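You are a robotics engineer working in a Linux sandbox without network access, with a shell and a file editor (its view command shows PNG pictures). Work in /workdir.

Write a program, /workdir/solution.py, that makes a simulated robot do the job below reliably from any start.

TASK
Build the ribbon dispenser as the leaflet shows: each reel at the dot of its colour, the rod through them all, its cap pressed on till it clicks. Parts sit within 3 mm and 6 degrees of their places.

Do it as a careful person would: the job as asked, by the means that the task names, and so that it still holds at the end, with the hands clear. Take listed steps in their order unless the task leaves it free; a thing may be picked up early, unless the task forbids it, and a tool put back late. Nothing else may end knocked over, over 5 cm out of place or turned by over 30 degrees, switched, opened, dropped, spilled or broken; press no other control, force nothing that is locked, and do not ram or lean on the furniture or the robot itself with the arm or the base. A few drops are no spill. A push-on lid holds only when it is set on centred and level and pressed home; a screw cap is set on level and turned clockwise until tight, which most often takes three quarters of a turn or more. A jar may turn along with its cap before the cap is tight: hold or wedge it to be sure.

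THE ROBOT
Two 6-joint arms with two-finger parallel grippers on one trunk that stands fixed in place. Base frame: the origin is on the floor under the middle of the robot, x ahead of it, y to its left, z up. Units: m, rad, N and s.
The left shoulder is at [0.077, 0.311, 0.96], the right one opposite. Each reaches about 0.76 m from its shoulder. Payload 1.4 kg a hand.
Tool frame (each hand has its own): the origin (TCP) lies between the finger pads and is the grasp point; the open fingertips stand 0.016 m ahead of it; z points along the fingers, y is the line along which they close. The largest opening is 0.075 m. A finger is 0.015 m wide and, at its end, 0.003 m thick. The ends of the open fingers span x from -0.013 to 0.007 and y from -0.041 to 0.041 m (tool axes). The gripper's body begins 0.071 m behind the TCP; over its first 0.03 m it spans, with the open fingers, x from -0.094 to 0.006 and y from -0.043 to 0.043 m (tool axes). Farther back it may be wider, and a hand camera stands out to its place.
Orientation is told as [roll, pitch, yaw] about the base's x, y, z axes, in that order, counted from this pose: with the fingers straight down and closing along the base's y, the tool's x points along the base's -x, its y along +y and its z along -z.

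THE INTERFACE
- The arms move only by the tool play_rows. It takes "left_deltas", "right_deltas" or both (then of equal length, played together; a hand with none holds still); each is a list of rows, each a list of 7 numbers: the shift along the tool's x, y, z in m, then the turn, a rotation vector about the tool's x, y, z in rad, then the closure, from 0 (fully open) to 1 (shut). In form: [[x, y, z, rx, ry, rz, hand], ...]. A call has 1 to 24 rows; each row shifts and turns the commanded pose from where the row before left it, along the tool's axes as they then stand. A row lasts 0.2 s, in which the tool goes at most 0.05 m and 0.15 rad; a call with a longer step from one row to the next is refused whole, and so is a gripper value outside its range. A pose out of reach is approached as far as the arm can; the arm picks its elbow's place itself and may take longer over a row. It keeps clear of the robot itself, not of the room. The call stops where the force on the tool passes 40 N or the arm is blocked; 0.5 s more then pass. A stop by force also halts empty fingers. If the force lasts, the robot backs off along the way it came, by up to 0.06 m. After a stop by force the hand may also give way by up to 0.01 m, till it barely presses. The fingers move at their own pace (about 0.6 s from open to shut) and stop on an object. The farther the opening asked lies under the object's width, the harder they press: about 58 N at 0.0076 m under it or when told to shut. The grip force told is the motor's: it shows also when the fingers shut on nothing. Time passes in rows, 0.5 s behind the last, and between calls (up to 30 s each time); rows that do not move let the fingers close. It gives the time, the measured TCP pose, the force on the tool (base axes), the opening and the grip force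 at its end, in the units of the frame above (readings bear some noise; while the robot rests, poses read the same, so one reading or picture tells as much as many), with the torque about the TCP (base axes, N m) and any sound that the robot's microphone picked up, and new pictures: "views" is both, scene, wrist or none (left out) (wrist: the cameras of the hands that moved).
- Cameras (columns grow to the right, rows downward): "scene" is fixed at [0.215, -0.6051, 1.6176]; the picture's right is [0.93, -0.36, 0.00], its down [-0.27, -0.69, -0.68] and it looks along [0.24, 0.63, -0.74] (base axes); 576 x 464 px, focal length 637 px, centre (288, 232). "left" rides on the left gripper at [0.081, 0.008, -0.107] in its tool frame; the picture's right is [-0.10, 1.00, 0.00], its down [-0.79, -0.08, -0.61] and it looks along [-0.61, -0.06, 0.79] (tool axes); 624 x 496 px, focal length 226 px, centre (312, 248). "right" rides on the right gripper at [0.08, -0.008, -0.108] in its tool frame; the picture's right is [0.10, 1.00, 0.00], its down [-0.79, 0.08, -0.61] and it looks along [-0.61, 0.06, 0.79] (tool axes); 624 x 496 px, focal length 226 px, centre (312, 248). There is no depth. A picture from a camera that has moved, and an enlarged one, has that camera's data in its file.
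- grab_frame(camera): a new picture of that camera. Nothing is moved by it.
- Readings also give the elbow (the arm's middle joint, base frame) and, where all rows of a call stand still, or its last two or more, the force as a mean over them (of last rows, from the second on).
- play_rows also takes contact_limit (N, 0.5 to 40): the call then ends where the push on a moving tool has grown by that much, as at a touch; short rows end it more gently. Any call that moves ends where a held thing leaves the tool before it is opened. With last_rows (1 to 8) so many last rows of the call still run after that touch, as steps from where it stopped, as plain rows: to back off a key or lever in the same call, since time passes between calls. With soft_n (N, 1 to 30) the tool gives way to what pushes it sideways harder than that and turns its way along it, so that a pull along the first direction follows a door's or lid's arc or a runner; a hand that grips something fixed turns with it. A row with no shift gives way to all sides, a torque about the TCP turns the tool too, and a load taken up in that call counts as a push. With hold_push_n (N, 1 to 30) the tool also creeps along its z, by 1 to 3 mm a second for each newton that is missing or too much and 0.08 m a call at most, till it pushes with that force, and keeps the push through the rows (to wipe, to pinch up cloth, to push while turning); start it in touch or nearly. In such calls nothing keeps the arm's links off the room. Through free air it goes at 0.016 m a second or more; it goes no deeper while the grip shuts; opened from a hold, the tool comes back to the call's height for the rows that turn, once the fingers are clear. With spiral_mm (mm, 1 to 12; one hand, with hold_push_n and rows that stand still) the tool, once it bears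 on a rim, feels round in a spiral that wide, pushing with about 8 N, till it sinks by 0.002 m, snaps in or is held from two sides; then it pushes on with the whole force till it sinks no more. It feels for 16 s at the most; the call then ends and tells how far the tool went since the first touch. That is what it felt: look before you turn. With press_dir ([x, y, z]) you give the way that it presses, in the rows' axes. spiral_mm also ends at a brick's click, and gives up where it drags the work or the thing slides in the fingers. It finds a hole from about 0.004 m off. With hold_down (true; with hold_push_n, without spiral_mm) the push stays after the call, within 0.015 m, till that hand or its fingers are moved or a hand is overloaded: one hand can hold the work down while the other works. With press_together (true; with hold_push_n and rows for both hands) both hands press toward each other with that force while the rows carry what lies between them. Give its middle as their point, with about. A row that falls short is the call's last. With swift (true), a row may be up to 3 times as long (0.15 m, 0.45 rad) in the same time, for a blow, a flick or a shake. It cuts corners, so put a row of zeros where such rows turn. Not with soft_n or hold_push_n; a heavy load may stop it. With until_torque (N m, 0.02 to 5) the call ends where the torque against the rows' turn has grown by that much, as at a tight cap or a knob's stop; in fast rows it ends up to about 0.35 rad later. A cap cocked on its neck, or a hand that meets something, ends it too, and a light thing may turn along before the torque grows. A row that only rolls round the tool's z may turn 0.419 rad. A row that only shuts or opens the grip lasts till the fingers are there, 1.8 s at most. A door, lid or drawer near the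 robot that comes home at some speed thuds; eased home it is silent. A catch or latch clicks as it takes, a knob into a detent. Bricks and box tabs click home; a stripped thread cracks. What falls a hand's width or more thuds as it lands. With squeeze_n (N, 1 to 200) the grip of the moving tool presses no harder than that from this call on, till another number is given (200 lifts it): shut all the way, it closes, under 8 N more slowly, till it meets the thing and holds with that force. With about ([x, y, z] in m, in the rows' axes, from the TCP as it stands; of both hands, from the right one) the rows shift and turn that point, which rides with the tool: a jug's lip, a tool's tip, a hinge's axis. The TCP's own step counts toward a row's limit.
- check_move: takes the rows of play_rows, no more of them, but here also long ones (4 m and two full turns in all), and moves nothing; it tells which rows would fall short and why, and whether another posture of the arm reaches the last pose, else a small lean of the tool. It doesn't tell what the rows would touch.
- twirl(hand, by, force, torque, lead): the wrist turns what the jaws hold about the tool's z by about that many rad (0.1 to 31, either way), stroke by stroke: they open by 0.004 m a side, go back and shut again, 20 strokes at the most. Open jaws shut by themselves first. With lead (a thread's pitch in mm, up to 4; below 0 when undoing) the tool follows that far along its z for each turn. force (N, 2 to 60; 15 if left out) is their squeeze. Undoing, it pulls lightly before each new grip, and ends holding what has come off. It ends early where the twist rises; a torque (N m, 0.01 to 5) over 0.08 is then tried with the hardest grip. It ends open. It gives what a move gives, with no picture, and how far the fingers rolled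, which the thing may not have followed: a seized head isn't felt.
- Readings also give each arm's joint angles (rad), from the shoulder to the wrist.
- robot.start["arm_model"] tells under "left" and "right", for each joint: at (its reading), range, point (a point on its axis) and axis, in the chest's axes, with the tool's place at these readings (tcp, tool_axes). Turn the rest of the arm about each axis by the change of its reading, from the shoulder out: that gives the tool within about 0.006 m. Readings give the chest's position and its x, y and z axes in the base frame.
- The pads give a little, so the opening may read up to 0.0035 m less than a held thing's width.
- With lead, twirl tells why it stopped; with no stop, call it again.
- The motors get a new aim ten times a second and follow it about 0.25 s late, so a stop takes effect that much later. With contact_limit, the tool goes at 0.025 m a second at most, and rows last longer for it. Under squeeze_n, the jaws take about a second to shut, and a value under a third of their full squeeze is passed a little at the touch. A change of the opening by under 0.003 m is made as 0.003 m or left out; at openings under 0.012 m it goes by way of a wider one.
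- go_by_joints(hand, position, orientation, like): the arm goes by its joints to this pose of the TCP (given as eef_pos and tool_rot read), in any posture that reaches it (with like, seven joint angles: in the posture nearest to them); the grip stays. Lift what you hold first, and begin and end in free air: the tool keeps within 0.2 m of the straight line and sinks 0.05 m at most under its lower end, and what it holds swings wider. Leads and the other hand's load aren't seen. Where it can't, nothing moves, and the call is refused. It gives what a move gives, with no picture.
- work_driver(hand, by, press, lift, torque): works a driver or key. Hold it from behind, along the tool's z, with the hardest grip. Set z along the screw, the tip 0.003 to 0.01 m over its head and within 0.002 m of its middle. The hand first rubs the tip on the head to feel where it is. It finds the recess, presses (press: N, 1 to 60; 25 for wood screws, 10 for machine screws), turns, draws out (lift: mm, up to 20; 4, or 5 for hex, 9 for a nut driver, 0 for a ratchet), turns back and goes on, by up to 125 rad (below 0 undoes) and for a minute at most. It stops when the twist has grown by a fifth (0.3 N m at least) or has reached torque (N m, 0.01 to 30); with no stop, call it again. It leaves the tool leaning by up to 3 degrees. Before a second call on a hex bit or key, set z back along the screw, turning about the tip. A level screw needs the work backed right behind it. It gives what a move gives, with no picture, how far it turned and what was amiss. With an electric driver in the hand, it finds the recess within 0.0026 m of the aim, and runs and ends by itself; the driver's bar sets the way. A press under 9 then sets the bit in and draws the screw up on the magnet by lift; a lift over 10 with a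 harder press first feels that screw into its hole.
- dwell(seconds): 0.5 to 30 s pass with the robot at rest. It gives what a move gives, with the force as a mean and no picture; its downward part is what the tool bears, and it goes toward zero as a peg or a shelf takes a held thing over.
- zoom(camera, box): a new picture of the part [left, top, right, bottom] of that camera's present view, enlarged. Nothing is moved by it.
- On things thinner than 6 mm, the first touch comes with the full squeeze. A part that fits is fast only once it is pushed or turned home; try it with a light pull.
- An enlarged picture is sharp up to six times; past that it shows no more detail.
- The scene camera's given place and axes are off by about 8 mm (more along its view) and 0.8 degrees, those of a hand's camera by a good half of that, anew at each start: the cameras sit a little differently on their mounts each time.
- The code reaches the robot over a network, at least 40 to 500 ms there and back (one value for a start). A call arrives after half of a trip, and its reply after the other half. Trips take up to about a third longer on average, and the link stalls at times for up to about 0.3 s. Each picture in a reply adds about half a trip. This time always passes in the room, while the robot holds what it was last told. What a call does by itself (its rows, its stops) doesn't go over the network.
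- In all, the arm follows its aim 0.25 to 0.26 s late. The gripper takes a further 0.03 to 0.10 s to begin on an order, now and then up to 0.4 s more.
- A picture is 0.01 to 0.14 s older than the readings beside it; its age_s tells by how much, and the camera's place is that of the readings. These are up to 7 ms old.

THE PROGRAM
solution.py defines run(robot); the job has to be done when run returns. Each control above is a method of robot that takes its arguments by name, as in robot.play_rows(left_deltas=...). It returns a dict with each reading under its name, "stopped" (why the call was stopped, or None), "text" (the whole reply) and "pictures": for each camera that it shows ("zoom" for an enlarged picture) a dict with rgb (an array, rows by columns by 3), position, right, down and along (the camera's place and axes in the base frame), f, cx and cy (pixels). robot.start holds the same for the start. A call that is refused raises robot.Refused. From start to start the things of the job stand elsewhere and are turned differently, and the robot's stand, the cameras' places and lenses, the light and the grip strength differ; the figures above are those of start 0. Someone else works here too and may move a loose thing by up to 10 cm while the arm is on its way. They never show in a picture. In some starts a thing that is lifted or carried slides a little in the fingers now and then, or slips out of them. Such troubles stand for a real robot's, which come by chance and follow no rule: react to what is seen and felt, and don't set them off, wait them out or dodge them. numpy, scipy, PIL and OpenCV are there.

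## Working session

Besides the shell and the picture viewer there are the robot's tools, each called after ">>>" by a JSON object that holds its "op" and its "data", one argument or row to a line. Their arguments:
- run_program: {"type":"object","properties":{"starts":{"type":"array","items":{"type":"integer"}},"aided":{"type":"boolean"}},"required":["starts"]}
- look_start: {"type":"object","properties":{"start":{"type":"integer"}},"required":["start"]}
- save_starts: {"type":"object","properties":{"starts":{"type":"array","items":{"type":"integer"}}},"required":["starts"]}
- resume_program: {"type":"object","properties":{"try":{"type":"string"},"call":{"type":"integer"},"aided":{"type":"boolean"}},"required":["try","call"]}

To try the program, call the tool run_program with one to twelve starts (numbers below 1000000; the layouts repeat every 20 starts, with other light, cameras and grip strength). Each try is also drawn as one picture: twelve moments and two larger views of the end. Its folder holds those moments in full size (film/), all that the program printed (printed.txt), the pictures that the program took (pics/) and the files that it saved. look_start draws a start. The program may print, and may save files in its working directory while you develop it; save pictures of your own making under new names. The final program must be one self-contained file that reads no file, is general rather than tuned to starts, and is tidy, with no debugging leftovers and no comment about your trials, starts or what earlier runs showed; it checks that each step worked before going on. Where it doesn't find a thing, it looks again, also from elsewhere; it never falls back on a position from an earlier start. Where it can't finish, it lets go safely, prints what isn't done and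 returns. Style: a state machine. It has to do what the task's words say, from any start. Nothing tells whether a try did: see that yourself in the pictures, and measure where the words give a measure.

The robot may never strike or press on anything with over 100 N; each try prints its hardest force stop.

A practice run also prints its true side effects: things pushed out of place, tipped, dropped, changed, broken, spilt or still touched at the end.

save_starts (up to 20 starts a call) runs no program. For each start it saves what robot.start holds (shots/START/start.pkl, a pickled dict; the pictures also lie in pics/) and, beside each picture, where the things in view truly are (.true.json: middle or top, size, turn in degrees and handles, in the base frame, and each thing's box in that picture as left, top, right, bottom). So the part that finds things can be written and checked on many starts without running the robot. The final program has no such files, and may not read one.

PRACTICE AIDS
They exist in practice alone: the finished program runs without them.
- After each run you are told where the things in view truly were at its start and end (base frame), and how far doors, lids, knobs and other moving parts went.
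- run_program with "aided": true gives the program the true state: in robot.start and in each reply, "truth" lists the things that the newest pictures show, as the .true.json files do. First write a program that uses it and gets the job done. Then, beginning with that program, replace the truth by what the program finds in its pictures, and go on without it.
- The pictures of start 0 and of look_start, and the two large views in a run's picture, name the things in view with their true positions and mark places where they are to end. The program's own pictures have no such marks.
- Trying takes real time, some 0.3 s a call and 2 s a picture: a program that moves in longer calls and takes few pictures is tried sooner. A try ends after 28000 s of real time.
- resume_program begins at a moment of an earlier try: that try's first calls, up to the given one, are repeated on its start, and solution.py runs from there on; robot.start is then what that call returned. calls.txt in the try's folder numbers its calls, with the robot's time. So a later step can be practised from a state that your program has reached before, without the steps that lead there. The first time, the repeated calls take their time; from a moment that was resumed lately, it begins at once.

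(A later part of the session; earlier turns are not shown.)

```bash
cd /workdir && cat src/a_geom.py src/b_shape.py src/c_parts.py
```

```text
"""Builds the ribbon dispenser: cradle, end boards, dividers, reels, rod and cap."""

import collections
import functools
import heapq
import itertools

import cv2
import numpy as np
from scipy.linalg import block_diag
from scipy.spatial import ConvexHull
from scipy.spatial.transform import Rotation

X, Y, Z = np.eye(3)

# Kinds of edge: plain; seen only on the outline; too fine and repetitive for a wide search.
SHARP, ROUND, FINE = range(3)


# ---------------------------------------------------------------- poses

def rotation(vector):
    return cv2.Rodrigues(np.asarray(vector, float))[0]


def rotation_vector(matrix):
    return Rotation.from_matrix(matrix).as_rotvec()


def orthonormal(matrix):
    left, _, right = np.linalg.svd(matrix)
    return left @ right


def pose(position=(0, 0, 0), axes=np.eye(3)):
    result = np.eye(4)
    result[:3, :3], result[:3, 3] = axes, position
    return result


def inverse(frame):
    return pose(-frame[:3, :3].T @ frame[:3, 3], frame[:3, :3].T)


def place(frame, points):
    return np.asarray(points) @ frame[:3, :3].T + frame[:3, 3]


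def shifted(frame, shift):
    return pose(frame[:3, 3] + shift, frame[:3, :3])


def nudged(frame, step):
    """The frame shifted by step[:3] and turned about its origin by step[3:], in outer axes."""
    return pose(frame[:3, 3] + step[:3], rotation(step[3:]) @ frame[:3, :3])


def difference(frame, start):
    """The step that nudges start to frame."""
    return np.r_[frame[:3, 3] - start[:3, 3], rotation_vector(frame[:3, :3] @ start[:3, :3].T)]


def between(start, end, share):
    return nudged(start, share * difference(end, start))


def upright(x, y, z, yaw=0.0):
    return pose((x, y, z), rotation(Z * yaw))


def heading(frame):
    """How far the frame's y axis is turned about the vertical."""
    return np.arctan2(-frame[0, 1], frame[1, 1])


def wrapped(angle):
    return (angle + np.pi) % (2 * np.pi) - np.pi


def unit(vectors):
    return vectors / (np.linalg.norm(vectors, axis=-1, keepdims=True) + 1e-12)


# ---------------------------------------------------------------- shapes

class Shape:
    """Convex solids, which hide what lies behind them, and points along the edges.

    The points inside show the shape's colour; marks are (colour, points) of other colours."""

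    def __init__(self, colour, inside=()):
        self.colour, self.inside, self.marks = colour, np.array(inside), []
        self.solids, self.corners = [], []
        self.points, self.tangents = np.zeros((0, 3)), np.zeros((0, 3))
        self.sides = np.zeros((0, 2, 3))
        self.kinds = np.zeros(0, int)

    def bounds(self):
        corners = np.vstack(self.corners)
        return corners.min(0), corners.max(0)

    def edge(self, start, end, sides, spacing=0.003, kind=SHARP):
        """An edge between two faces, given by their normals."""
        start, end = np.asarray(start, float), np.asarray(end, float)
        count = max(1, round(np.linalg.norm(end - start) / spacing))
        share = (np.arange(count)[:, None] + 0.5) / count
        self.points = np.r_[self.points, start + share * (end - start)]
        self.tangents = np.r_[self.tangents, [unit(end - start)] * count]
        self.sides = np.r_[self.sides, [sides] * count]
        self.kinds = np.r_[self.kinds, [kind] * count]

    def circle(self, centre, normal, radius, count=16):
        """The rim of a dot or a hole on a face."""
        first = unit(np.cross(normal, X if abs(normal[0]) < 0.9 else Y))
        second = np.cross(normal, first)
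        for angle in np.arange(count) * 2 * np.pi / count:
            spoke = first * np.cos(angle) + second * np.sin(angle)
            point, along = centre + radius * spoke, np.cross(normal, spoke) * 1e-4
            self.edge(point - along, point + along, (normal, normal))

    def hull(self, corners):
        corners = np.asarray(corners, float)
        self.solids.append(np.unique(ConvexHull(corners).equations.round(7), axis=0))
        self.corners.append(corners)

    def box(self, *spans):
        self.hull(list(itertools.product(*spans)))

    def prism(self, outline, low, high, spacing=0.003, kind=SHARP, solid=True, scales=(1, 1)):
        """A convex outline in (x, z), given anticlockwise, drawn out along y and scaled at each end."""
        ring = np.array([(x, 0, z) for x, z in outline])
        lower, upper = ring * scales[0] + low * Y, ring * scales[1] + high * Y
        normals = unit(np.cross(upper - lower, np.roll(ring, -1, 0) - ring))
        if solid:
            self.hull(np.r_[lower, upper])
        for k in range(len(ring)):
            self.edge(lower[k - 1], lower[k], (normals[k - 1], -Y), spacing, kind)
            self.edge(upper[k - 1], upper[k], (normals[k - 1], Y), spacing, kind)
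            smooth = normals[k - 1] @ normals[k] > 0.8
            self.edge(lower[k], upper[k], (normals[k - 1], normals[k]), spacing,
                      ROUND if smooth else kind)


def lattice(*spans):
    """Points spread evenly over a box, each side given as (low, high, count)."""
    return list(itertools.product(*(np.linspace(*span) for span in spans)))


def round_outline(radius, count=24):
    angles = np.arange(count) * 2 * np.pi / count
    return radius * np.c_[np.cos(angles), np.sin(angles)]


def hidden(points, eye, bodies):
    """Which points lie behind one of the bodies, each a (shape, pose), as seen from the eye."""
    result = np.zeros(len(points), bool)
    ends = points + unit(eye - points) * 0.0012
    for shape, frame in bodies:
        back = inverse(frame)
        start = place(back, eye)
        rays = place(back, ends) - start
        for planes in shape.solids:
            height = planes[:, :3] @ start + planes[:, 3] + 0.00005
            rate = rays @ planes[:, :3].T
            reach = -height / np.where(np.abs(rate) < 1e-12, 1e-12, rate)
            enter = np.where(rate <= -1e-12, reach, 0).max(1)
            leave = np.where(rate > -1e-12, reach, 1).min(1)
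            result |= np.maximum(enter, 0) < np.minimum(leave, 1)
    return result



def gap(points, bodies):
    """The least distance from the points to the boxes round the bodies."""
    result = 1.0
    for shape, frame in bodies:
        low, high = shape.bounds
        local = place(inverse(frame), points)
        result = min(result, np.linalg.norm(local - np.clip(local, low, high), axis=1).min())
    return result

# ---------------------------------------------------------------- the parts of the kit
# Every part has its y axis along the rod and its origin on the rod's line, except the cradle,
# whose origin is under its middle. In the cradle, y points to the red end and -x to the dots.

TABLE = 0.74
REEL_COLOURS = ("red", "orange", "yellow", "green", "blue", "purple")
CRADLE_HALF_LENGTH, CRADLE_HALF_WIDTH = 0.1215, 0.042
CRADLE_FOOT = 0.002  # the rounded lower edge, which the pictures don't show
WALL_TOP, FLOOR_TOP = 0.028, 0.012
PITCH = 0.0344
BOARD_SLOT = 0.1047
HOLE_HEIGHT = 0.0287
BOARD_HEIGHT, BOARD_THICKNESS = 0.066, 0.009
DIVIDER_HEIGHT, DIVIDER_THICKNESS = 0.054, 0.006
REEL_RADIUS, REEL_WIDTH = 0.0245, 0.024
ROD_HALF_LENGTH, ROD_RADIUS, ROD_REST_HEIGHT = 0.127, 0.004, 0.016
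HEAD_LENGTH, HEAD_RADIUS = 0.020, 0.010
CAP_LENGTH, CAP_RADIUS = 0.020, 0.009


def bay(index):
    return (2.5 - index) * PITCH


def cradle_shape():
    shape = Shape("brown", lattice((-0.027, 0.034, 4), (-0.113, 0.113, 12), (0.008, 0.027, 2)))
    length, width, top = CRADLE_HALF_LENGTH, CRADLE_HALF_WIDTH - 0.0001, WALL_TOP - 0.0004
    inner_length, inner_width = length - 0.0117, 0.0295
    shape.prism([(-width, 0.0003), (width, 0.0003), (width, top), (-width, top)],
                -length, length, 0.004, solid=False)
    shape.box((-width, width), (-length, length), (0, FLOOR_TOP))
    for side in (-1, 1):
        shape.box((side * inner_width, side * width), (-length, length), (0, top))
        shape.box((-width, width), (side * inner_length, side * length), (0, top))
        shape.edge((side * inner_width, -inner_length, top), (side * inner_width, inner_length, top),
                   (Z, -side * X), 0.006, FINE)
        shape.edge((-inner_width, side * inner_length, top), (inner_width, side * inner_length, top),
                   (Z, -side * Y), 0.004, FINE)
    block = [(0.0066, FLOOR_TOP), (0.031, FLOOR_TOP - 0.001), (0.031, top + 0.0003), (0.0224, top + 0.0003)]
    for y, colour in zip(map(bay, range(6)), REEL_COLOURS):
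        shape.marks.append((colour, lattice((-0.0385, -0.0335, 3), (y - 0.002, y + 0.002, 2), (WALL_TOP, WALL_TOP, 1))))
        shape.circle(np.array([-0.036, y, WALL_TOP + 0.0004]), Z, 0.005)
        shape.circle(np.array([-0.0425, y, 0.015]), -X, 0.008)
        for outline in (block, [(-x, z) for x, z in block[::-1]]):
            shape.prism(outline, y - 0.0138, y + 0.0138, 0.006, FINE)
    return shape


def plate_shape(colour, height, thickness, hole, corner=0.012):
    half, bottom, top = 0.029, -HOLE_HEIGHT, height - HOLE_HEIGHT
    shape = Shape(colour, lattice((-0.023, 0.023, 4), (0, 0, 1), (bottom + 0.014, top - 0.005, 5)))
    right = [(half - 0.0012, bottom), (half, bottom + 0.0012)]
    right += [(half - corner + corner * np.cos(a), top - corner + corner * np.sin(a))
              for a in np.linspace(0, np.pi / 2, 5)]
    shape.prism(right + [(-x, z) for x, z in right[::-1]], -thickness / 2, thickness / 2)
    for side in (-1, 1):
        shape.circle(side * Y * thickness / 2, side * Y, hole, 10)
    return shape


def reel_shape(colour):
    shape = Shape(colour, [(x, y, z) for x, z in round_outline(0.018, 10) for y in (-0.008, 0, 0.008)])
    half = REEL_WIDTH / 2
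    for side in (-1, 1):
        shape.prism(round_outline(REEL_RADIUS, 32), *sorted((side * half, side * (half - 0.0012))))
        shape.circle(side * Y * half, side * Y, 0.0089)
    shape.prism(round_outline(REEL_RADIUS - 0.002, 32), -half + 0.0012, half - 0.0012, kind=ROUND)
    return shape


def rod_shape():
    """The head is at +y."""
    shape = Shape("brass", lattice((0, 0, 1), (-0.12, 0.105, 30), (0, 0, 1)))
    shape.marks.append(("black", lattice((-0.004, 0.004, 2), (0.114, 0.122, 2), (0, 0, 1))))
    neck, cone = ROD_HALF_LENGTH - HEAD_LENGTH, -ROD_HALF_LENGTH + 0.0053
    shape.prism(round_outline(ROD_RADIUS, 16), cone, neck, 0.004, ROUND)
    shape.prism(round_outline(ROD_RADIUS, 16), -ROD_HALF_LENGTH, cone, 0.0015, ROUND, scales=(0.38, 1))
    shape.prism(round_outline(HEAD_RADIUS, 20), neck, ROD_HALF_LENGTH - 0.0016, 0.002, ROUND)
    shape.prism(round_outline(HEAD_RADIUS, 20), ROD_HALF_LENGTH - 0.0016, ROD_HALF_LENGTH, 0.002, ROUND,
                scales=(1, 0.84))
    return shape


def cap_shape():
    """The opening is at +y."""
    shape = Shape("black", lattice((-0.005, 0.005, 3), (-0.007, 0.007, 3), (-0.004, 0.004, 2)))
    outline, half = round_outline(CAP_RADIUS, 20), CAP_LENGTH / 2
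    shape.prism(outline, 0.002 - half, half - 0.001, 0.001, ROUND)
    shape.prism(outline, -half, 0.002 - half, 0.001, ROUND, scales=(0.78, 1))
    shape.prism(outline, half - 0.001, half, 0.001, ROUND, scales=(1, 0.89))
    return shape


@functools.cache
def gripper_points(opening):
    """Points on the fingers, the gripper's body and the camera, in the tool frame."""
    depths = np.linspace(0.016, -0.066, 18)
    far, thick = (np.interp(-depths, (-0.016, -0.004, 0.011, 0.04, 0.066), values) for values in (
        (-0.005, -0.016, -0.026, -0.047, -0.085), (0.003, 0.005, 0.007, 0.019, 0.030)))
    fingers = [(x, side * (opening / 2 + y), z) for z, back, width in zip(depths, far, thick)
               for x in np.linspace(back, 0.006, 4) for y in (0, width) for side in (-1, 1)]
    return np.array(fingers + lattice((-0.094, 0.008, 6), (-0.05, 0.05, 6), (-0.071, -0.11, 2))
                    + lattice((-0.08, -0.008, 3), (-0.036, 0.036, 3), (-0.14, -0.22, 3))
                    + lattice((0.06, 0.115, 4), (-0.032, 0.032, 4), (-0.088, -0.145, 3)))


def gripper_shape(opening, margin=0.002):
    """The fingers and the gripper's body in the tool frame, as a blind for the cameras."""
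    shape = Shape("black")
    for side in (-1, 1):
        sections = [(0.016 + margin, -0.008, 0.003), (-0.008, -0.022, 0.007),
                    (-0.035, -0.048, 0.019), (-0.066, -0.094, 0.030)]
        for pair in zip(sections, sections[1:]):
            shape.hull([(x, side * (opening / 2 + y), z) for z, far, thick in pair
                        for x in (far - margin, 0.007 + margin) for y in (-margin / 2, thick + margin)])
    shape.box((-0.094, 0.010), (-0.055, 0.055), (-0.062, -0.14))
    return shape


def finger_outline(opening):
    """The edges of the fingers as their own camera sees them."""
    shape = Shape("black")
    for side in (-1, 1):
        line = [(-0.0382, 0, -0.03), (-0.0158, 0, 0.004), (-0.0048, 0, 0.016), (0.0057, 0, 0.016),
                (0.0057, 0.0027, 0.016), (0.006, 0.0072, -0.0111), (0.006, 0.0193, -0.04)]
        line = [(x, side * (opening / 2 + y), z) for x, y, z in line]
        for start, end in zip(line, line[1:]):
            shape.edge(start, end, (X, X), 0.0015)
    return shape
```

```bash
cd /workdir && cat src/d_vision.py
```

```text
# ---------------------------------------------------------------- pictures

# Hue in degrees, saturation and brightness, each as (low, high), with the table taken as white.
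COLOURS = {
    "brown": ((12, 29), (0.30, 1.0), (0.0, 0.68)),
    "tan": ((28, 42), (0.30, 0.85), (0.33, 1.3)),
    "brass": ((32, 52), (0.35, 1.0), (0.15, 1.3)),
    "red": ((-15, 11), (0.35, 1.0), (0.2, 1.5)),
    "orange": ((18, 33), (0.42, 1.0), (0.5, 1.5)),
    "yellow": ((42, 64), (0.35, 1.0), (0.3, 1.5)),
    "green": ((75, 135), (0.25, 1.0), (0.15, 1.5)),
    "blue": ((200, 240), (0.25, 1.0), (0.15, 1.5)),
    "purple": ((255, 310), (0.20, 1.0), (0.15, 1.5)),
    "black": ((-60, 360), (0.0, 0.45), (0.0, 0.33)),
}
HAND_FOCAL = 226.0
DIRECTIONS = 12
OUTLINE_BLUR = 0.4  # px
SURE = 0.6  # the score from which a sighting is believed


def white_point(rgb):
    pixels = rgb.reshape(-1, 3)[::7].astype(np.float32) + 1
    light = pixels.mean(1)
    return np.median(pixels[light >= np.percentile(light, 60)], 0)


def picture_frame(picture):
    return pose(picture["position"], orthonormal(np.c_[picture["right"], picture["down"], picture["along"]]))


class View:
    """A picture with the best known pose of its camera. Blinds ride with the camera."""

    def __init__(self, picture, frame, white=None, blinds=()):
        self.rgb = picture["rgb"]
        self.frame, self.blinds = frame, list(blinds)
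        self.focal = picture["f"]
        self.centre = np.array([picture["cx"], picture["cy"]]) - 0.5
        self.size = np.array(self.rgb.shape[1::-1])
        self.scale = max(1.0, self.focal / HAND_FOCAL) ** 0.6
        self.white = white_point(self.rgb) if white is None else white
        self.image = cv2.GaussianBlur(self.rgb.astype(np.float32), (0, 0), 0.7) / self.white
        self.colour_maps = {}

    def register(self, seen, known):
        """Moves the camera so that a thing that it saw at one pose lies at the known one."""
        correction = known @ inverse(seen)
        self.frame = correction @ self.frame

    def project(self, points):
        local = place(inverse(self.frame), points)
        return self.centre + self.focal * local[..., :2] / np.maximum(local[..., 2:], 1e-3)

    def rays(self, pixels):
        local = np.c_[(pixels - self.centre) / self.focal, np.ones(len(pixels))]
        return local @ self.frame[:3, :3].T

    def inside(self, pixels, margin=4):
        return ((pixels > margin) & (pixels < self.size - 1 - margin)).all(-1)

    def sees(self, points, bodies=()):
        blinds = [(shape, self.frame @ frame) for shape, frame in self.blinds]
        result = self.inside(self.project(points))
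        result[result] = ~hidden(points[result], self.frame[:3, 3], [*bodies, *blinds])
        return result

    def read(self, layer, pixels, *index):
        """The values of a map at the nearest pixels."""
        spots = np.clip(np.rint(pixels), 0, self.size - 1).astype(int)
        return layer[(*index, spots[..., 1], spots[..., 0])]

    def colour(self, name):
        """How well each pixel has this colour, from 0 to 1."""
        if name not in self.colour_maps:
            hsv = cv2.cvtColor(cv2.GaussianBlur(self.image, (0, 0), 0.6) + 0.01, cv2.COLOR_RGB2HSV)
            hsv[..., 0] = (hsv[..., 0] + 30) % 360 - 30
            result = 1.0
            for k, ((low, high), soft) in enumerate(zip(COLOURS[name], (5.0, 0.12, 0.12))):
                outside = np.maximum(low - hsv[..., k], hsv[..., k] - high)
                result = result * np.clip(1 - outside / soft, 0, 1)
            self.colour_maps[name] = result
        return self.colour_maps[name]

    def edges(self):
        """For each direction, how clear an edge crosses it near each pixel, from 0 to 1."""
        image = np.sqrt(cv2.GaussianBlur(self.image, (0, 0), 0.6 * self.scale))
        across, down = (cv2.Sobel(image, -1, *order) * self.scale / 8 for order in ((1, 0), (0, 1)))
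        layers = []
        for angle in np.arange(DIRECTIONS) * np.pi / DIRECTIONS:
            normal = np.linalg.norm(across * np.cos(angle) + down * np.sin(angle), axis=2)
            along = np.linalg.norm(down * np.cos(angle) - across * np.sin(angle), axis=2)
            strength = np.maximum(normal - along, 0).astype(np.float32)
            layers.append(cv2.GaussianBlur(strength / (strength + 0.03), (0, 0), 0.7 * self.scale))
        return np.array(layers)

    def edge_strength(self, pixels, normals):
        turn = np.arctan2(normals[..., 1], normals[..., 0]) / np.pi * DIRECTIONS
        return self.read(self.edges, pixels, np.rint(turn).astype(int) % DIRECTIONS)

    def nearest_edges(self, pixels, normals, radius):
        """How far along each normal the picture has an edge, and how strong it is."""
        steps = np.arange(-radius - 1.5, radius + 1.51, 0.5)
        profile = 0
        for aside in (-self.scale, 0, self.scale):
            spots = (pixels + aside * normals[:, ::-1] * (1, -1))[:, None] + normals[:, None] * steps[:, None]
            profile = profile + cv2.remap(self.image, spots.astype(np.float32), None, cv2.INTER_CUBIC,
                                          borderMode=cv2.BORDER_REPLICATE) / 3
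        slope = np.linalg.norm(profile[:, 2:] - profile[:, :-2], axis=2)
        before, middle, after, steps = slope[:, :-2], slope[:, 1:-1], slope[:, 2:], steps[2:-2]
        merit = np.minimum(middle, 0.2) * np.exp(-(steps / radius) ** 2)
        merit *= (middle >= before) & (middle > after)
        best = np.arange(len(pixels)), merit.argmax(1)
        bend = np.minimum(before[best] - 2 * middle[best] + after[best], -1e-6)
        offsets = steps[best[1]] + np.clip(0.25 * (before[best] - after[best]) / bend, -0.5, 0.5)
        return offsets, middle[best] * (merit[best] > 0)


# ---------------------------------------------------------------- fitting shapes to pictures

def facing(shape, frame, points, view):
    """Which edge points face the camera, and which of these lie on the outline."""
    towards = unit(view.frame[:3, 3] - points) @ frame[:3, :3]
    front = (shape.sides * towards[..., None, :]).sum(-1)
    outline = (front[..., 0] > 0) != (front[..., 1] > 0)
    return np.where(shape.kinds == ROUND, outline, front.max(-1) > 0.02), outline


def edge_normals(shape, frame, points, view):
    """The pixels of the edge points, and the edges' outward normals in the picture."""
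    pixels = view.project(points)
    along = unit(view.project(points + shape.tangents @ frame[:3, :3].T * 1e-4) - pixels)
    normals = along[..., ::-1] * (1, -1)
    outward = view.project(points + shape.sides.sum(1) @ frame[:3, :3].T * 1e-4) - pixels
    return pixels, normals * np.where((normals * outward).sum(-1, keepdims=True) < 0, -1, 1)


def visible_edges(shape, frame, view, others, fine=True):
    """Points, pixels, normals and outline flags of the edges that the view should show."""
    points = place(frame, shape.points)
    shown, outline = facing(shape, frame, points, view)
    shown &= fine | (shape.kinds != FINE)
    shown[shown] = view.sees(points[shown], [(shape, frame), *others])
    pixels, normals = edge_normals(shape, frame, points, view)
    return points[shown], pixels[shown], normals[shown], (outline & (shape.kinds != FINE))[shown]


def pixel_rates(view, frame, points, normals):
    """How the pixels move along their normals when the frame is nudged."""
    local = place(inverse(view.frame), points)
    slope = np.c_[normals, -(normals * local[:, :2]).sum(1) / local[:, 2]] * view.focal / local[:, 2:]
    slope = slope @ view.frame[:3, :3].T
    return np.c_[slope, np.cross(points - frame[:3, 3], slope)]


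def stiffness(frame, spread):
    """The weight of a guess with this spread of shifts and turns along its own axes."""
    axes = np.kron(np.eye(2), frame[:3, :3])
    return axes @ np.diag(np.asarray(spread, float) ** -2) @ axes.T


Sighting = collections.namedtuple("Sighting", "frame score count weight")


def refine(shape, frame, guess, spread, views, others, radii):
    """Pulls the shape's edges onto those of the pictures, within ever smaller radii.

    Blur makes an outline look a little wider or narrower; that is fitted as a seventh unknown."""
    prior = block_diag(stiffness(guess, spread), OUTLINE_BLUR ** -2)
    for radius in radii:
        rows = []
        for view in views:
            points, pixels, normals, outline = visible_edges(shape, frame, view, others, radius < 2.6)
            if len(points):
                offsets, strengths = view.nearest_edges(pixels, normals, radius * view.scale)
                weights = np.clip(strengths / 0.1, 0, 1) * (strengths > 0.02) * min(0.5, 60 / len(points))
                rates = pixel_rates(view, frame, points, normals)
                rows.append(np.c_[rates / view.scale, outline, offsets / view.scale, weights])
        if not rows:
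            return Sighting(frame, 0.0, 0, prior[:6, :6])
        rows = np.vstack(rows)
        rates, offsets, weights = rows[:, :7], rows[:, 7], rows[:, 8]
        step, drift = np.zeros(7), np.r_[difference(frame, guess), 0]
        for _ in range(5):
            trust = weights / (1 + ((offsets - rates @ step) / (0.3 * radius)) ** 2) / (0.3 * radius) ** 2
            weight = rates.T @ (rates * trust[:, None]) + prior
            step = np.linalg.solve(weight, rates.T @ (trust * offsets) - prior @ drift)
        frame = nudged(frame, step[:6])
    hits = (np.abs(offsets - rates @ step) < 0.8) & (weights > 0)
    return Sighting(frame, hits.mean() * colour_share(shape, frame, views, others), len(hits),
                    np.linalg.inv(np.linalg.inv(weight)[:6, :6]))


def colour_share(shape, frame, views, others):
    """How well the shape shows its colours, where three quarters count as all and a few points tell little."""
    result = 1.0
    for spots in ([(shape.colour, shape.inside)] if len(shape.inside) else [], shape.marks):
        values = [1.0] * 3
        for view, (colour, points) in itertools.product(views, spots):
            points = place(frame, points)
            values += list(view.read(view.colour(colour), view.project(points[view.sees(points, others)])))
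        result *= min(1.0, np.mean(values) / 0.75)
    return result


def likely_shifts(shape, frame, view, others, reach, count=3):
    """The poses, within reach (m) across the view, at which the outline matches best."""
    points, pixels, normals, outline = visible_edges(shape, frame, view, others, False)
    if len(points) < 8:
        return []
    every = slice(None, None, max(1, len(points) // 150))
    points, pixels, normals, outline = points[every], pixels[every], normals[every], outline[every]
    span = reach * view.focal / np.median(place(inverse(view.frame), points)[:, 2])
    stride = max(view.scale, span / 30)
    steps = np.arange(-np.ceil(span / stride), np.ceil(span / stride) + 1) * stride
    shifts = np.stack(np.meshgrid(steps, steps), -1)
    spots = pixels + shifts[:, :, None]
    merit = view.edge_strength(spots, normals).mean(-1)
    if outline.any():
        colour, step = view.colour(shape.colour), normals[outline] * 2 * view.scale
        merit += 0.4 * view.read(colour, spots[:, :, outline] - step).mean(-1)
        merit -= 0.15 * view.read(colour, spots[:, :, outline] + 1.5 * step).mean(-1)
    merit = merit.astype(np.float32)
    peaks = np.argwhere(merit >= cv2.dilate(merit, np.ones((5, 5), np.uint8)))
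    peaks = sorted(map(tuple, peaks), key=lambda peak: -merit[peak])[:count]
    return [(points, shifts[peak]) for peak in peaks if merit[peak] > 0.75 * merit.max()]


def locate(shape, guess, spread, views, others=(), reach=0.0):
    """Finds the shape near the guess. The first view is searched as far as reach (m)."""
    starts = [guess]
    for points, shift in likely_shifts(shape, guess, views[0], others, reach) if reach else []:
        rates = np.vstack([pixel_rates(views[0], guess, points, np.tile(axis, (len(points), 1)))
                           for axis in np.eye(2)]) / np.sqrt(len(points))
        wanted = np.repeat(shift, len(points)) / np.sqrt(len(points))
        starts.append(nudged(guess, np.linalg.solve(rates.T @ rates + stiffness(guess, spread) * 4,
                                                    rates.T @ wanted)))
    tries = [refine(shape, start, guess, spread, views[:1], others, (5, 4, 3, 2.5, 2)) for start in starts]
    best = max(tries, key=lambda sighting: sighting.score * min(1.0, sighting.count / 30))
    return refine(shape, best.frame, guess, spread, views, others, (3, 2, 1.5, 1.5, 1.2))



def table_matches(shape, rests, view, others):
    """Poses on the table at which the shape matches the view, best first.

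    Each of the rests is a way for the shape to lie at x = y = 0."""
    colour = view.colour(shape.colour)
    step = max(0.003, np.ptp(shape.inside, axis=0).min() / 4)
    grid = np.mgrid[0.15:0.85:step, -0.55:0.55:step, 0:1].reshape(3, -1).T
    middle = place(rests[0], shape.inside.mean(0))
    grid = grid[view.read(colour, view.project(grid + middle)) > 0.5]
    grid = grid[view.sees(grid + middle, others)]
    tiles = grid[:, 0] // 0.05 * 100 + grid[:, 1] // 0.05
    matches = []
    for tile, rest in itertools.product(np.unique(tiles), rests):
        shifts = grid[tiles == tile]
        pixels = view.project(shifts[:, None] + place(rest, shape.inside))
        cover = (view.read(colour, pixels) * view.inside(pixels)).mean(1)
        shifts, cover = shifts[cover > 0.5], cover[cover > 0.5]
        if len(shifts):
            frame = shifted(rest, shifts[0])
            points = place(frame, shape.points)
            chosen = np.flatnonzero(facing(shape, frame, points, view)[1] & (shape.kinds != FINE))
            chosen = chosen[::max(1, len(chosen) // 50)]
            normals = edge_normals(shape, frame, points, view)[1][chosen]
            pixels = view.project(points[chosen] + (shifts - shifts[0])[:, None])
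            merit = cover + view.edge_strength(pixels, normals).mean(1)
            merit -= view.read(colour, pixels + 3 * view.scale * normals).mean(1)
            matches.append((merit.max(), shifted(rest, shifts[merit.argmax()])))
    return [frame for _, frame in sorted(matches, key=lambda match: -match[0])]


def search(shape, rests, spread, view, others, tries=8):
    """Sightings of things of this shape on the table, the likeliest first."""
    found, tried = [], []
    for guess in table_matches(shape, rests, view, others):
        if len(tried) == tries:
            break
        if view.sees(place(guess, shape.inside), [(shape, frame) for frame in found]).mean() < 0.5 or any(
                np.abs(difference(guess, old) / (0.01, 0.01, 0.01, 0.3, 0.3, 0.3)).max() < 1 for old in tried):
            continue
        tried.append(guess)
        sighting = locate(shape, guess, spread, [view], others, reach=0.006)
        if sighting.score > SURE and sighting.count > 15:
            found.append(sighting.frame)
            yield sighting


def corroborate(shape, rests, spread, first, views, others):
    """What all the views that show the place make of a sighting. Its count is that of the views that agree."""
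    guess = levelled(first.frame, rests)
    sightings = [locate(shape, guess, spread, [view], others, 0.01) for view in views
                 if view.sees(place(guess, shape.inside), others).mean() > 0.7]
    sure = [sighting for sighting in sightings if sighting.score > SURE]
    if not sure:
        return Sighting(guess, 0.0, 0, None)
    frame = nudged(guess, np.median([difference(sighting.frame, guess) for sighting in sure], 0))
    scores = [sighting.score * (np.linalg.norm(difference(sighting.frame, frame) / spread) < 2)
              for sighting in sightings]
    return Sighting(levelled(frame, rests), np.mean(scores), np.sum(np.array(scores) > SURE), None)


def levelled(frame, rests):
    """The frame as it would be if it rested exactly on the table."""
    return upright(*frame[:2, 3], rests[0][2, 3], heading(frame))
```

```bash
cd /workdir && cat src/e_hand.py
```

```text
# ---------------------------------------------------------------- the hands

FULL_OPENING = 0.075
CLEAR_HEIGHT = TABLE + 0.125
MOVING_JOINTS = [0, 1, 3, 4, 5, 6]
ELBOW_UP = np.array([0.0, 0.5, 1.5, 0.9, 1.57, 0.0])
DOWN = np.diag([-1.0, 1.0, -1.0])
# How far each joint's command must lead before the joint follows, and the spread of its play.
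FRICTION_LEAD = np.array([0.003, 0.015, 0.007, 0.006, 0.005, 0.005])
JOINT_STIFFNESS = np.array([80, 80, 80, 10, 10, 10])  # N m / rad
JOINT_PLAY = np.array([0.002, 0.003, 0.003, 0.004, 0.003, 0.003])


class Setback(Exception):
    """A step did not work out as planned. Lost is a thing that has to be looked for anew."""

    def __init__(self, message, lost=None):
        super().__init__(message)
        self.lost = lost


def tool_axes(yaw=0.0, pitch=0.0, roll=0.0):
    """Fingers down, tipped away from the hand's camera by pitch, and turned by yaw."""
    return rotation(Z * yaw) @ rotation(-Y * pitch) @ rotation(X * roll) @ DOWN


class Chain:
    """The kinematics of an arm."""

    def __init__(self, model, chest):
        self.zero, self.limits = (np.array(model[key])[MOVING_JOINTS] for key in ("at", "range"))
        self.points = place(chest, model["point"])[MOVING_JOINTS]
        self.axes = unit(np.array(model["axis"]) @ chest[:3, :3].T)[MOVING_JOINTS]
        self.tool = chest @ pose(model["tcp"], orthonormal(np.transpose(model["tool_axes"])))

    def forward(self, joints):
        """The tool's pose, and how each joint nudges it."""
        frame, points, axes = np.eye(4), [], []
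        for point, axis, angle in zip(self.points, self.axes, joints - self.zero):
            points.append(place(frame, point))
            axes.append(frame[:3, :3] @ axis)
            turn = rotation(axis * angle)
            frame = frame @ pose(point - turn @ point, turn)
        frame = frame @ self.tool
        return frame, np.c_[np.cross(axes, frame[:3, 3] - points), axes].T

    def solve(self, target, joints):
        for _ in range(25):
            frame, rates = self.forward(joints)
            error = difference(target, frame)
            if np.abs(error).max() < 1e-6:
                return joints
            step = np.linalg.solve(rates.T @ rates + 1e-6 * np.eye(6), rates.T @ error)
            joints = joints + step * min(1.0, 0.5 / np.abs(step).max())
        return None


class Hand:
    """An arm with its gripper and camera. Poses are true ones, as far as calibration tells."""

    def __init__(self, robot, side):
        start = robot.start
        self.robot, self.side = robot, side
        self.outward = 1 if side == "left" else -1
        self.chain = Chain(start["arm_model"][side],
                           pose(start["chest position"], np.transpose(start["chest axes"])))
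        self.base = self.chain.points[0]
        self.forget_calibration()
        self.friction = FRICTION_LEAD
        self.note(start)
        self.command = self.chain.forward(self.joints)[0]
        self.closure = 1 - min(1.0, self.opening / FULL_OPENING)
        picture = start["pictures"][side]
        self.white = white_point(picture["rgb"])
        self.told_mount = inverse(self.command) @ picture_frame(picture)

    def note(self, reply):
        self.reply = reply
        axes = Rotation.from_euler("xyz", reply[self.side + "_tool_rot"]).as_matrix() @ DOWN
        self.joints = np.array(reply[self.side + "_joint angles"])[MOVING_JOINTS]
        self.note_pose(pose(reply[self.side + "_eef_pos"], axes))
        self.opening = reply[self.side + "_grip_width"]
        self.force = np.array(reply[self.side + "_wrist_force"])

    def note_pose(self, reading):
        joints = self.chain.solve(reading, self.joints)
        if joints is not None:
            self.joints = joints

    # -- calibration

    def forget_calibration(self):
        self.errors = np.zeros(15)  # of the six joint readings, the arm's place and the camera's mount
        self.doubt = np.diag([0.05, 0.02, 0.025, 0.06, 0.04, 0.05, 0.025, 0.025, 0.006,
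                              0.005, 0.005, 0.005, 0.007, 0.007, 0.007]) ** 2

    def tool_at(self, joints):
        frame, rates = self.chain.forward(joints + self.errors[:6])
        return shifted(frame, self.errors[6:9]), rates

    @property
    def tool(self):
        return self.tool_at(self.joints)[0]

    @property
    def mount(self):
        return nudged(self.told_mount, self.errors[9:])

    def joints_for(self, target):
        """The joint readings that put the tool there, or None where it is out of reach."""
        way = target[:3, 3] - self.base
        bearing = np.arctan2(way[1], way[0])
        guess = ELBOW_UP + self.outward * np.array([-bearing, 0, 0, 0, 0, wrapped(heading(target) - bearing)])
        joints = self.chain.solve(shifted(target, -self.errors[6:9]), guess)
        return None if joints is None else joints - self.errors[:6]

    def leeway(self, target):
        """How far (rad) the joints stay from their limits with the tool there."""
        joints = self.joints_for(target)
        if joints is None:
            return -1.0
        low, high = self.chain.limits.T
        return min((joints - low - (0, 0, 0.5, 0, 0, 0)).min(), (high - joints - (0, 0, 0, 0.1, 0, 0)).min())

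    def rates_at(self, point):
        """How each of the errors nudges a frame that rides with the camera at this point."""
        tool, arm = self.tool_at(self.joints)
        mount = np.kron(np.eye(2), tool[:3, :3])
        for rates, origin in ((arm, tool), (mount, tool @ self.mount)):
            rates[:3] += np.cross(rates[3:].T, point - origin[:3, 3]).T
        return np.c_[arm, np.eye(6)[:, :3], mount]

    def learn(self, sighting, truth, own=False):
        """Corrects the calibration by a sighting of a thing whose pose is known, unless they disagree.

        Of the hand's own fingers, only the camera's mount can be learnt."""
        rates, error = self.rates_at(sighting.frame[:3, 3]), difference(truth, sighting.frame)
        rates[:, :9] *= not own
        noise = rates[:, :6] * JOINT_PLAY ** 2 @ rates[:, :6].T + 4 * np.linalg.inv(sighting.weight)
        weight = np.linalg.inv(rates @ self.doubt @ rates.T + noise)
        if sighting.score < SURE or error @ weight @ error > 40:
            return False
        gain = self.doubt @ rates.T @ weight
        self.errors = self.errors + gain @ error
        self.doubt = self.doubt - gain @ rates @ self.doubt
        return True

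    def learn_mount(self):
        """Measures where the camera sits, from how it sees the fingers."""
        view = self.look(place(self.tool, lattice((-0.04, 0.01, 2), (-0.06, 0.06, 2), (-0.04, 0.02, 2))))
        view.blinds = ()
        sighting = locate(finger_outline(self.opening), self.tool, [0.006] * 3 + [0.03] * 3, [view], reach=0.012)
        note("fingers", round(sighting.score, 2), mm(difference(sighting.frame, self.tool)))
        return sighting.score > 0.8 and self.learn(sighting, self.tool, own=True)

    # -- seeing

    def look(self, points=None):
        """A view of this hand's camera, enlarged round the points if any are given."""
        if points is None:
            picture = self.robot.grab_frame(camera=self.side)["pictures"][self.side]
            self.white = white_point(picture["rgb"])
        else:
            picture = self.robot.zoom(camera=self.side, box=self.box_round(points))["pictures"]["zoom"]
        self.note_pose(picture_frame(picture) @ inverse(self.told_mount))
        return View(picture, self.tool @ self.mount, self.white,
                    [(gripper_shape(self.opening), inverse(self.mount))])

    def box_round(self, points):
        whole = self.robot.start["pictures"][self.side]
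        size = np.array(whole["rgb"].shape[1::-1])
        local = place(inverse(self.tool @ self.mount), points)
        pixels = np.clip(size / 2 + whole["f"] * local[:, :2] / np.maximum(local[:, 2:], 0.01), 0, size)
        half = size / 2 * np.clip(((np.ptp(pixels, axis=0) + 16) / size).max(), 0.2, 1.0)
        middle = np.clip((pixels.min(0) + pixels.max(0)) / 2, half, size - half)
        return [float(value) for value in (*(middle - half), *(middle + half))]

    # -- moving

    def rows(self, commands):
        """The rows that lead the command through these poses."""
        result = []
        for command in commands:
            step, self.command = inverse(self.command) @ command, command
            result.append([*map(float, (*step[:3, 3], *rotation_vector(step[:3, :3]), self.closure))])
        return result

    def follow(self, reply):
        self.note(reply)
        if reply["stopped"]:
            self.command = self.chain.forward(self.joints)[0]

    def play(self, commands, **options):
        """Sends the tool through these commanded poses, one a row."""
        for first in range(0, len(commands), 24):
            rows = self.rows(commands[first:first + 24])
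            self.follow(self.robot.play_rows(**{self.side + "_deltas": rows}, **options))
            if self.reply["stopped"]:
                break
        return self.reply["stopped"]

    def steer(self, goal, pace=0.03, free=True, **options):
        """Takes the joints to these readings, with commands that lead by the joints' friction.

        After a move in free air, what it missed by corrects the leads and the believed command."""
        way = np.tanh((goal - self.joints) / 0.003)
        far = np.abs(goal - self.joints) > 0.015
        lead = self.friction * way
        start, end = (self.chain.forward(joints + lead)[0] for joints in (self.joints, goal))
        stopped = self.play([*line(self.command, start, 0.04), *line(start, end, pace)], **options)
        if free and not stopped:
            miss = np.clip(self.joints - goal, -0.02, 0.02)
            self.friction = np.clip(self.friction - 0.2 * miss * way * far, 0.0, 0.03)
            self.command = self.chain.forward(goal + lead + np.where(far, 0.3, 0.6) * miss)[0]
        return stopped

    def move(self, target, pace=0.03, **options):
        goal = self.joints_for(target)
        if goal is None:
            raise Setback(f"the {self.side} hand cannot reach its goal")
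        return self.steer(goal, pace, **options)

    def settle(self, target, tolerance=0.001, point=(0, 0, 0), tries=6):
        """Brings this point of the tool frame within the tolerance (one, or one per axis) of its place."""
        for _ in range(tries):
            error = difference(target @ pose(point), self.tool @ pose(point))
            if np.linalg.norm(error[:3] / tolerance) < 1 and np.linalg.norm(error[3:]) < 0.015:
                return True
            self.move(between(self.tool, target, 0.7), 0.01)
        return False

    def relax(self):
        """Takes the command back to where the arm is, so that it no longer pushes."""
        self.steer(self.joints, free=False)

    def lifted(self, frame, height):
        """The frame raised to this height at least, and drawn in toward the arm's base if need be."""
        raised = shifted(frame, Z * max(0.0, height - frame[2, 3]))
        inward = unit((self.base - frame[:3, 3]) * (1, 1, 0))
        for way in np.arange(0, 0.2, 0.01):
            if self.leeway(shifted(raised, inward * way)) > 0:
                return shifted(raised, inward * way)
        return raised

    def travel(self, target, height=CLEAR_HEIGHT):
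        """Goes up, across above everything on the table, and down to the target."""
        if self.tool[2, 3] < height - 0.012:
            self.move(self.lifted(self.tool, height), 0.02)
        if target[2, 3] < height - 0.012:
            self.move(self.lifted(target, height))
        self.move(target, 0.02 if target[2, 3] < height - 0.012 else 0.03)

    def park(self):
        home = pose((self.base[0] + 0.24, self.base[1] + 0.06 * self.outward, TABLE + 0.2), tool_axes())
        if np.linalg.norm(difference(home, self.tool)) > 0.06:
            self.travel(home)

    def give_way(self, target):
        """Parks, unless there is room for the other hand at its target."""
        if self.outward * (self.tool[1, 3] - target[1, 3]) < 0.25:
            self.park()

    def vantage(self, point, distance, yaw=0.0, pitch=0.0, roll=0.0, slant=0.2):
        """A pose, tipped more if need be, from which the camera sees the point at this slant to the fingers."""
        ahead = self.mount[:3, 3] + distance * unit(np.array([-slant, 0.0, 1.0]))
        for tipped in np.arange(pitch, 1.0, 0.05):
            axes = tool_axes(yaw, tipped, roll)
            if self.leeway(pose(point - axes @ ahead, axes)) > 0.03:
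                return pose(point - axes @ ahead, axes)
        return None

    def set_opening(self, opening, **options):
        self.closure = float(np.clip(1 - opening / FULL_OPENING, 0, 1))
        self.play([self.command], **options)

    def grip(self, width, squeeze=200):
        """Shuts the fingers and tells whether they hold something of this width."""
        self.set_opening(0.0, squeeze_n=squeeze)
        return self.holds(width)

    def holds(self, width):
        return width - 0.0042 < self.opening < width + 0.002


def line(start, end, pace):
    """Poses from start (left out) to end, at most pace (m) apart."""
    step = difference(end, start)
    count = int(np.ceil(max(np.linalg.norm(step[:3]) / pace, np.linalg.norm(step[3:]) / (3 * pace), 1e-6)))
    return [nudged(start, step * k / count) for k in range(1, count + 1)]
```

```bash
cd /workdir && cat src/f_bench.py
```

```text
# ---------------------------------------------------------------- the bench

STANDING = (0.008, 0.008, 0.0012, 0.008, 0.008, 0.15)  # the spread of a thing's pose on the table
SEATED = (0.002, 0.003, 0.002, 0.04, 0.03, 0.03)  # that of a fitted part's in the cradle
ON_TABLE = (0.005, 0.005, 0.004, 0.01, 0.012, 0.03)  # and that of the cradle's in a close view
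# Where the cameras are aimed, round after round: how far beyond the cradle, and how far to the left.
SURVEY_ROUNDS = (
    ((-0.18, 0.14), (-0.18, 0.3), (-0.07, 0.27), (-0.07, 0.15),
     (-0.18, -0.1), (-0.18, -0.26), (-0.07, -0.24), (-0.07, -0.11)),
    ((-0.25, -0.2), (-0.13, -0.33), (-0.25, 0.24), (-0.13, 0.38)),
    ((0.03, 0.36), (0.06, 0.1), (-0.22, 0.02), (0.06, -0.07), (0.03, -0.32)),
)


class Thing:
    """A loose part. Its frame is None while it is not known where it is."""

    def __init__(self, name, shape, height, turn=np.pi, step=np.pi / 12):
        self.name, self.shape = name, shape
        self.rests = [upright(0, 0, TABLE + height, yaw) for yaw in np.arange(0, turn - 1e-6, step)]
        self.frame = None
        self.seat = None  # its pose in the cradle, once it is there


class Bench:
    """What is known of the things on the table, and the ways to find out more."""

    def __init__(self, robot):
        self.left, self.right = self.hands = Hand(robot, "left"), Hand(robot, "right")
        board = plate_shape("brown", BOARD_HEIGHT, BOARD_THICKNESS, 0.0052)
        divider = plate_shape("tan", DIVIDER_HEIGHT, DIVIDER_THICKNESS, 0.0067)
        self.cradle = Thing("cradle", cradle_shape(), CRADLE_FOOT, 2 * np.pi, np.pi / 18)
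        self.boards = [Thing("end board", board, HOLE_HEIGHT) for _ in range(2)]
        self.dividers = [Thing("divider", divider, HOLE_HEIGHT) for _ in range(5)]
        self.reels = [Thing(colour + " reel", reel_shape(colour), REEL_RADIUS) for colour in REEL_COLOURS]
        self.rod = Thing("rod", rod_shape(), ROD_REST_HEIGHT, 2 * np.pi, np.pi / 45)
        self.cap = Thing("cap", cap_shape(), CAP_RADIUS)
        self.parts = [self.rod, *self.reels, *self.boards, *self.dividers, self.cap]
        self.loads = []

    def other(self, hand):
        return self.right if hand is self.left else self.left

    def bodies(self, *without):
        """The shapes and poses of the things whose places are known."""
        return [(thing.shape, thing.frame if thing.seat is None else self.cradle.frame @ thing.seat)
                for thing in (self.cradle, *self.parts) if thing.frame is not None and thing not in without]

    def discover_cradle(self, hand):
        """Searches the table for the cradle, from one place after another."""
        for x, y in ((0.48, 0.03), (0.38, 0.0), (0.6, 0.0), (0.48, 0.15), (0.48, -0.12)):
            vantage = hand.vantage(np.array([x, y, TABLE]), 0.38, -0.3 * hand.outward)
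            if vantage is not None:
                hand.travel(vantage)
                spread = [0.02] * 3 + [0.06, 0.06, 0.2]
                for sighting in search(self.cradle.shape, self.cradle.rests, spread, hand.look(), []):
                    return sighting
        raise Setback("the cradle is not to be seen")

    def calibrate(self, hand):
        """Learns the errors of the arm's readings from views of the cradle."""
        cradle, sighting = self.cradle, self.discover_cradle(hand)
        if cradle.frame is None:
            cradle.frame = levelled(sighting.frame, cradle.rests)
        hand.learn(sighting, cradle.frame)
        views = ((0.30, -0.3, 0.0, 0.0), (0.24, 0.4, 0.1, 0.0), (0.26, -1.2, 0.3, 0.0), (0.23, 0.0, 0.6, 0.0),
                 (0.30, -0.3, 0.1, -0.5), (0.22, -0.8, 0.0, 0.3), (0.21, 0.0, 0.1, 0.0))
        mounted, learnt = False, 0
        for distance, yaw, pitch, roll in views:
            vantage = hand.vantage(cradle.frame[:3, 3] + 0.02 * Z, distance, yaw * hand.outward, pitch,
                                   roll * hand.outward)
            if vantage is not None:
                hand.travel(vantage)
                mounted = mounted or hand.learn_mount()
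                sighting = locate(cradle.shape, cradle.frame, [0.01] * 3 + [0.04] * 3, [hand.look()], reach=0.02)
                note(hand.side, round(sighting.score, 2), mm(difference(sighting.frame, cradle.frame)))
                learnt += hand.learn(sighting, cradle.frame)
        note(learnt, mm(hand.errors), mm(np.sqrt(np.diag(hand.doubt))))
        if not mounted or learnt < 4:
            raise Setback(f"the views of the {hand.side} hand do not agree")

    def inspect(self, hand, thing, spread=STANDING, reach=0.012):
        """Takes a close look at the thing where it was last seen, and tells whether it is there."""
        box = place(thing.frame, list(itertools.product(*np.transpose(thing.shape.bounds) + (-reach, reach))))
        view, others = hand.look(box), self.bodies(thing)
        sighting = locate(thing.shape, levelled(thing.frame, thing.rests), spread, [view], others, reach)
        note("inspect", thing.name, round(sighting.score, 2), sighting.count, mm(difference(sighting.frame, thing.frame)))
        if sighting.score < 0.7: keep("inspect")
        show(thing.name.replace(" ", "_"), view, [(thing.shape, sighting.frame)], others)
        if sighting.score > SURE and sighting.count > 30:
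            thing.frame = sighting.frame
        return thing.frame is sighting.frame

    def confirm(self, hand, thing, reach=0.012):
        """Makes sure that a loose thing is where it was last seen."""
        if not self.inspect(hand, thing, reach=reach):
            raise Setback(f"the {thing.name} is not where it was", thing)

    def offset(self, thing, view):
        """How far a fitted part lies from its seat, in the cradle's axes, or None if it isn't seen there."""
        seat = self.cradle.frame @ thing.seat
        sighting = locate(thing.shape, seat, SEATED, [view], self.bodies(thing), 0.004)
        note("   offset", thing.name, round(sighting.score, 2), sighting.count, mm(difference(inverse(self.cradle.frame) @ sighting.frame, thing.seat)))
        if sighting.score > SURE and sighting.count > 15:
            return difference(inverse(self.cradle.frame) @ sighting.frame, thing.seat)
        keep("offset")
        return None

    def examine(self, hand, thing, point=(0, 0, 0), tolerance=0.005):
        """Makes sure, by a look at this point of it, that a part sits in its seat, and gives its offset."""
        round_it = place(self.cradle.frame @ thing.seat @ pose(point), lattice(*[(-0.03, 0.03, 2)] * 3))
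        view, self.cradle.frame = self.close_view(hand, round_it)
        offset = self.offset(thing, view)
        if offset is None or np.linalg.norm(offset[:3]) > tolerance:
            show("unseated", view, [(thing.shape, self.cradle.frame @ thing.seat)], self.bodies(thing))
            raise Setback(f"the {thing.name} does not sit right")
        return offset

    def watch(self, hand, point):
        """Posts the hand where its camera sees the point from beyond the cradle's end."""
        vantage = hand.vantage(point, 0.39, -1.2 * hand.outward, 0.35, slant=0.5)
        if vantage is None:
            raise Setback(f"the {hand.side} hand cannot get a view")
        if hand.opening < 0.07:
            hand.set_opening(FULL_OPENING)
        hand.travel(vantage)

    def close_view(self, hand, points, loose=(), reach=0.012):
        """An enlarged view of the points and the cradle near them, and the cradle's sighting in it."""
        cradle = self.cradle
        along = place(inverse(cradle.frame), points)[:, 1].mean()
        along = np.clip(along, 0.09 - CRADLE_HALF_LENGTH, CRADLE_HALF_LENGTH - 0.09)
        near = place(cradle.frame, lattice((-0.045, 0.045, 2), (along - 0.07, along + 0.07, 2), (0, 0.03, 2)))
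        view = hand.look(np.r_[near, points])
        view.blinds += [(gripper_shape(self.other(hand).opening, 0.005), inverse(view.frame) @ self.other(hand).tool)]
        sighting = locate(cradle.shape, cradle.frame, ON_TABLE, [view], [*self.bodies(cradle), *loose], reach)
        note("close view", hand.side, round(sighting.score, 2), sighting.count, mm(difference(sighting.frame, cradle.frame)))
        if sighting.score < SURE:
            keep("close")
            show("bad", view, [(cradle.shape, sighting.frame)], [*self.bodies(cradle), *loose])
            raise Setback("the cradle is not where it was", cradle)
        return view, sighting.frame

    def pick_out(self, views):
        """Gives the missing parts the places on which most views agree."""
        missing = [thing for thing in self.parts if thing.frame is None]
        for shape in dict.fromkeys(thing.shape for thing in missing):
            if shape is self.cap.shape and self.rod.frame is None:
                continue  # the rod's head looks like the cap
            alike = [thing for thing in missing if thing.shape is shape]
            rests, others, candidates = alike[0].rests, self.bodies(), []
            for view in views:
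                agreed = [(shape, found.frame) for found in candidates if found.score > 0.7 and found.count > 1]
                if len(agreed) < len(alike):
                    candidates += [corroborate(shape, rests, STANDING, sighting, views, others) for sighting in
                                   search(shape, rests, STANDING, view, others + agreed, 4 + 2 * len(alike))]
            for found in sorted(candidates, key=lambda found: -found.score * min(found.count, 3)):
                if alike and found.score > 0.5 and found.count > 1 and gap(
                        place(found.frame, shape.inside), self.bodies()) > 0.008:
                    thing = alike.pop()
                    thing.frame = found.frame
                    note("found", thing.name, round(found.score, 2), found.count, mm(thing.frame[:3, 3]), round(np.degrees(heading(thing.frame))))
        show("survey", views[-1], self.bodies())

    def survey(self, near=None):
        """Looks over the table, first round the given point, until the places of all the parts are known."""
        rounds = [[(self.cradle.frame[0, 3] + ahead, y) for ahead, y in spots] for spots in SURVEY_ROUNDS]
        if near is not None:
            rounds.insert(0, [near[:2] + step for step in ((-0.08, -0.05), (-0.08, 0.05), (0.0, 0.0))])
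        views = []
        for spots in rounds:
            for x, y in spots:
                hand, other = self.hands if y > 0 else self.hands[::-1]
                vantage = hand.vantage(np.array([max(x, 0.24), y, TABLE]), 0.28)
                if vantage is not None:
                    other.give_way(vantage)
                    hand.travel(vantage)
                    views.append(hand.look())
            self.pick_out(views)
            missing = [thing.name for thing in self.parts if thing.frame is None]
            if not missing:
                return
        raise Setback("not to be seen: " + ", ".join(missing))
```

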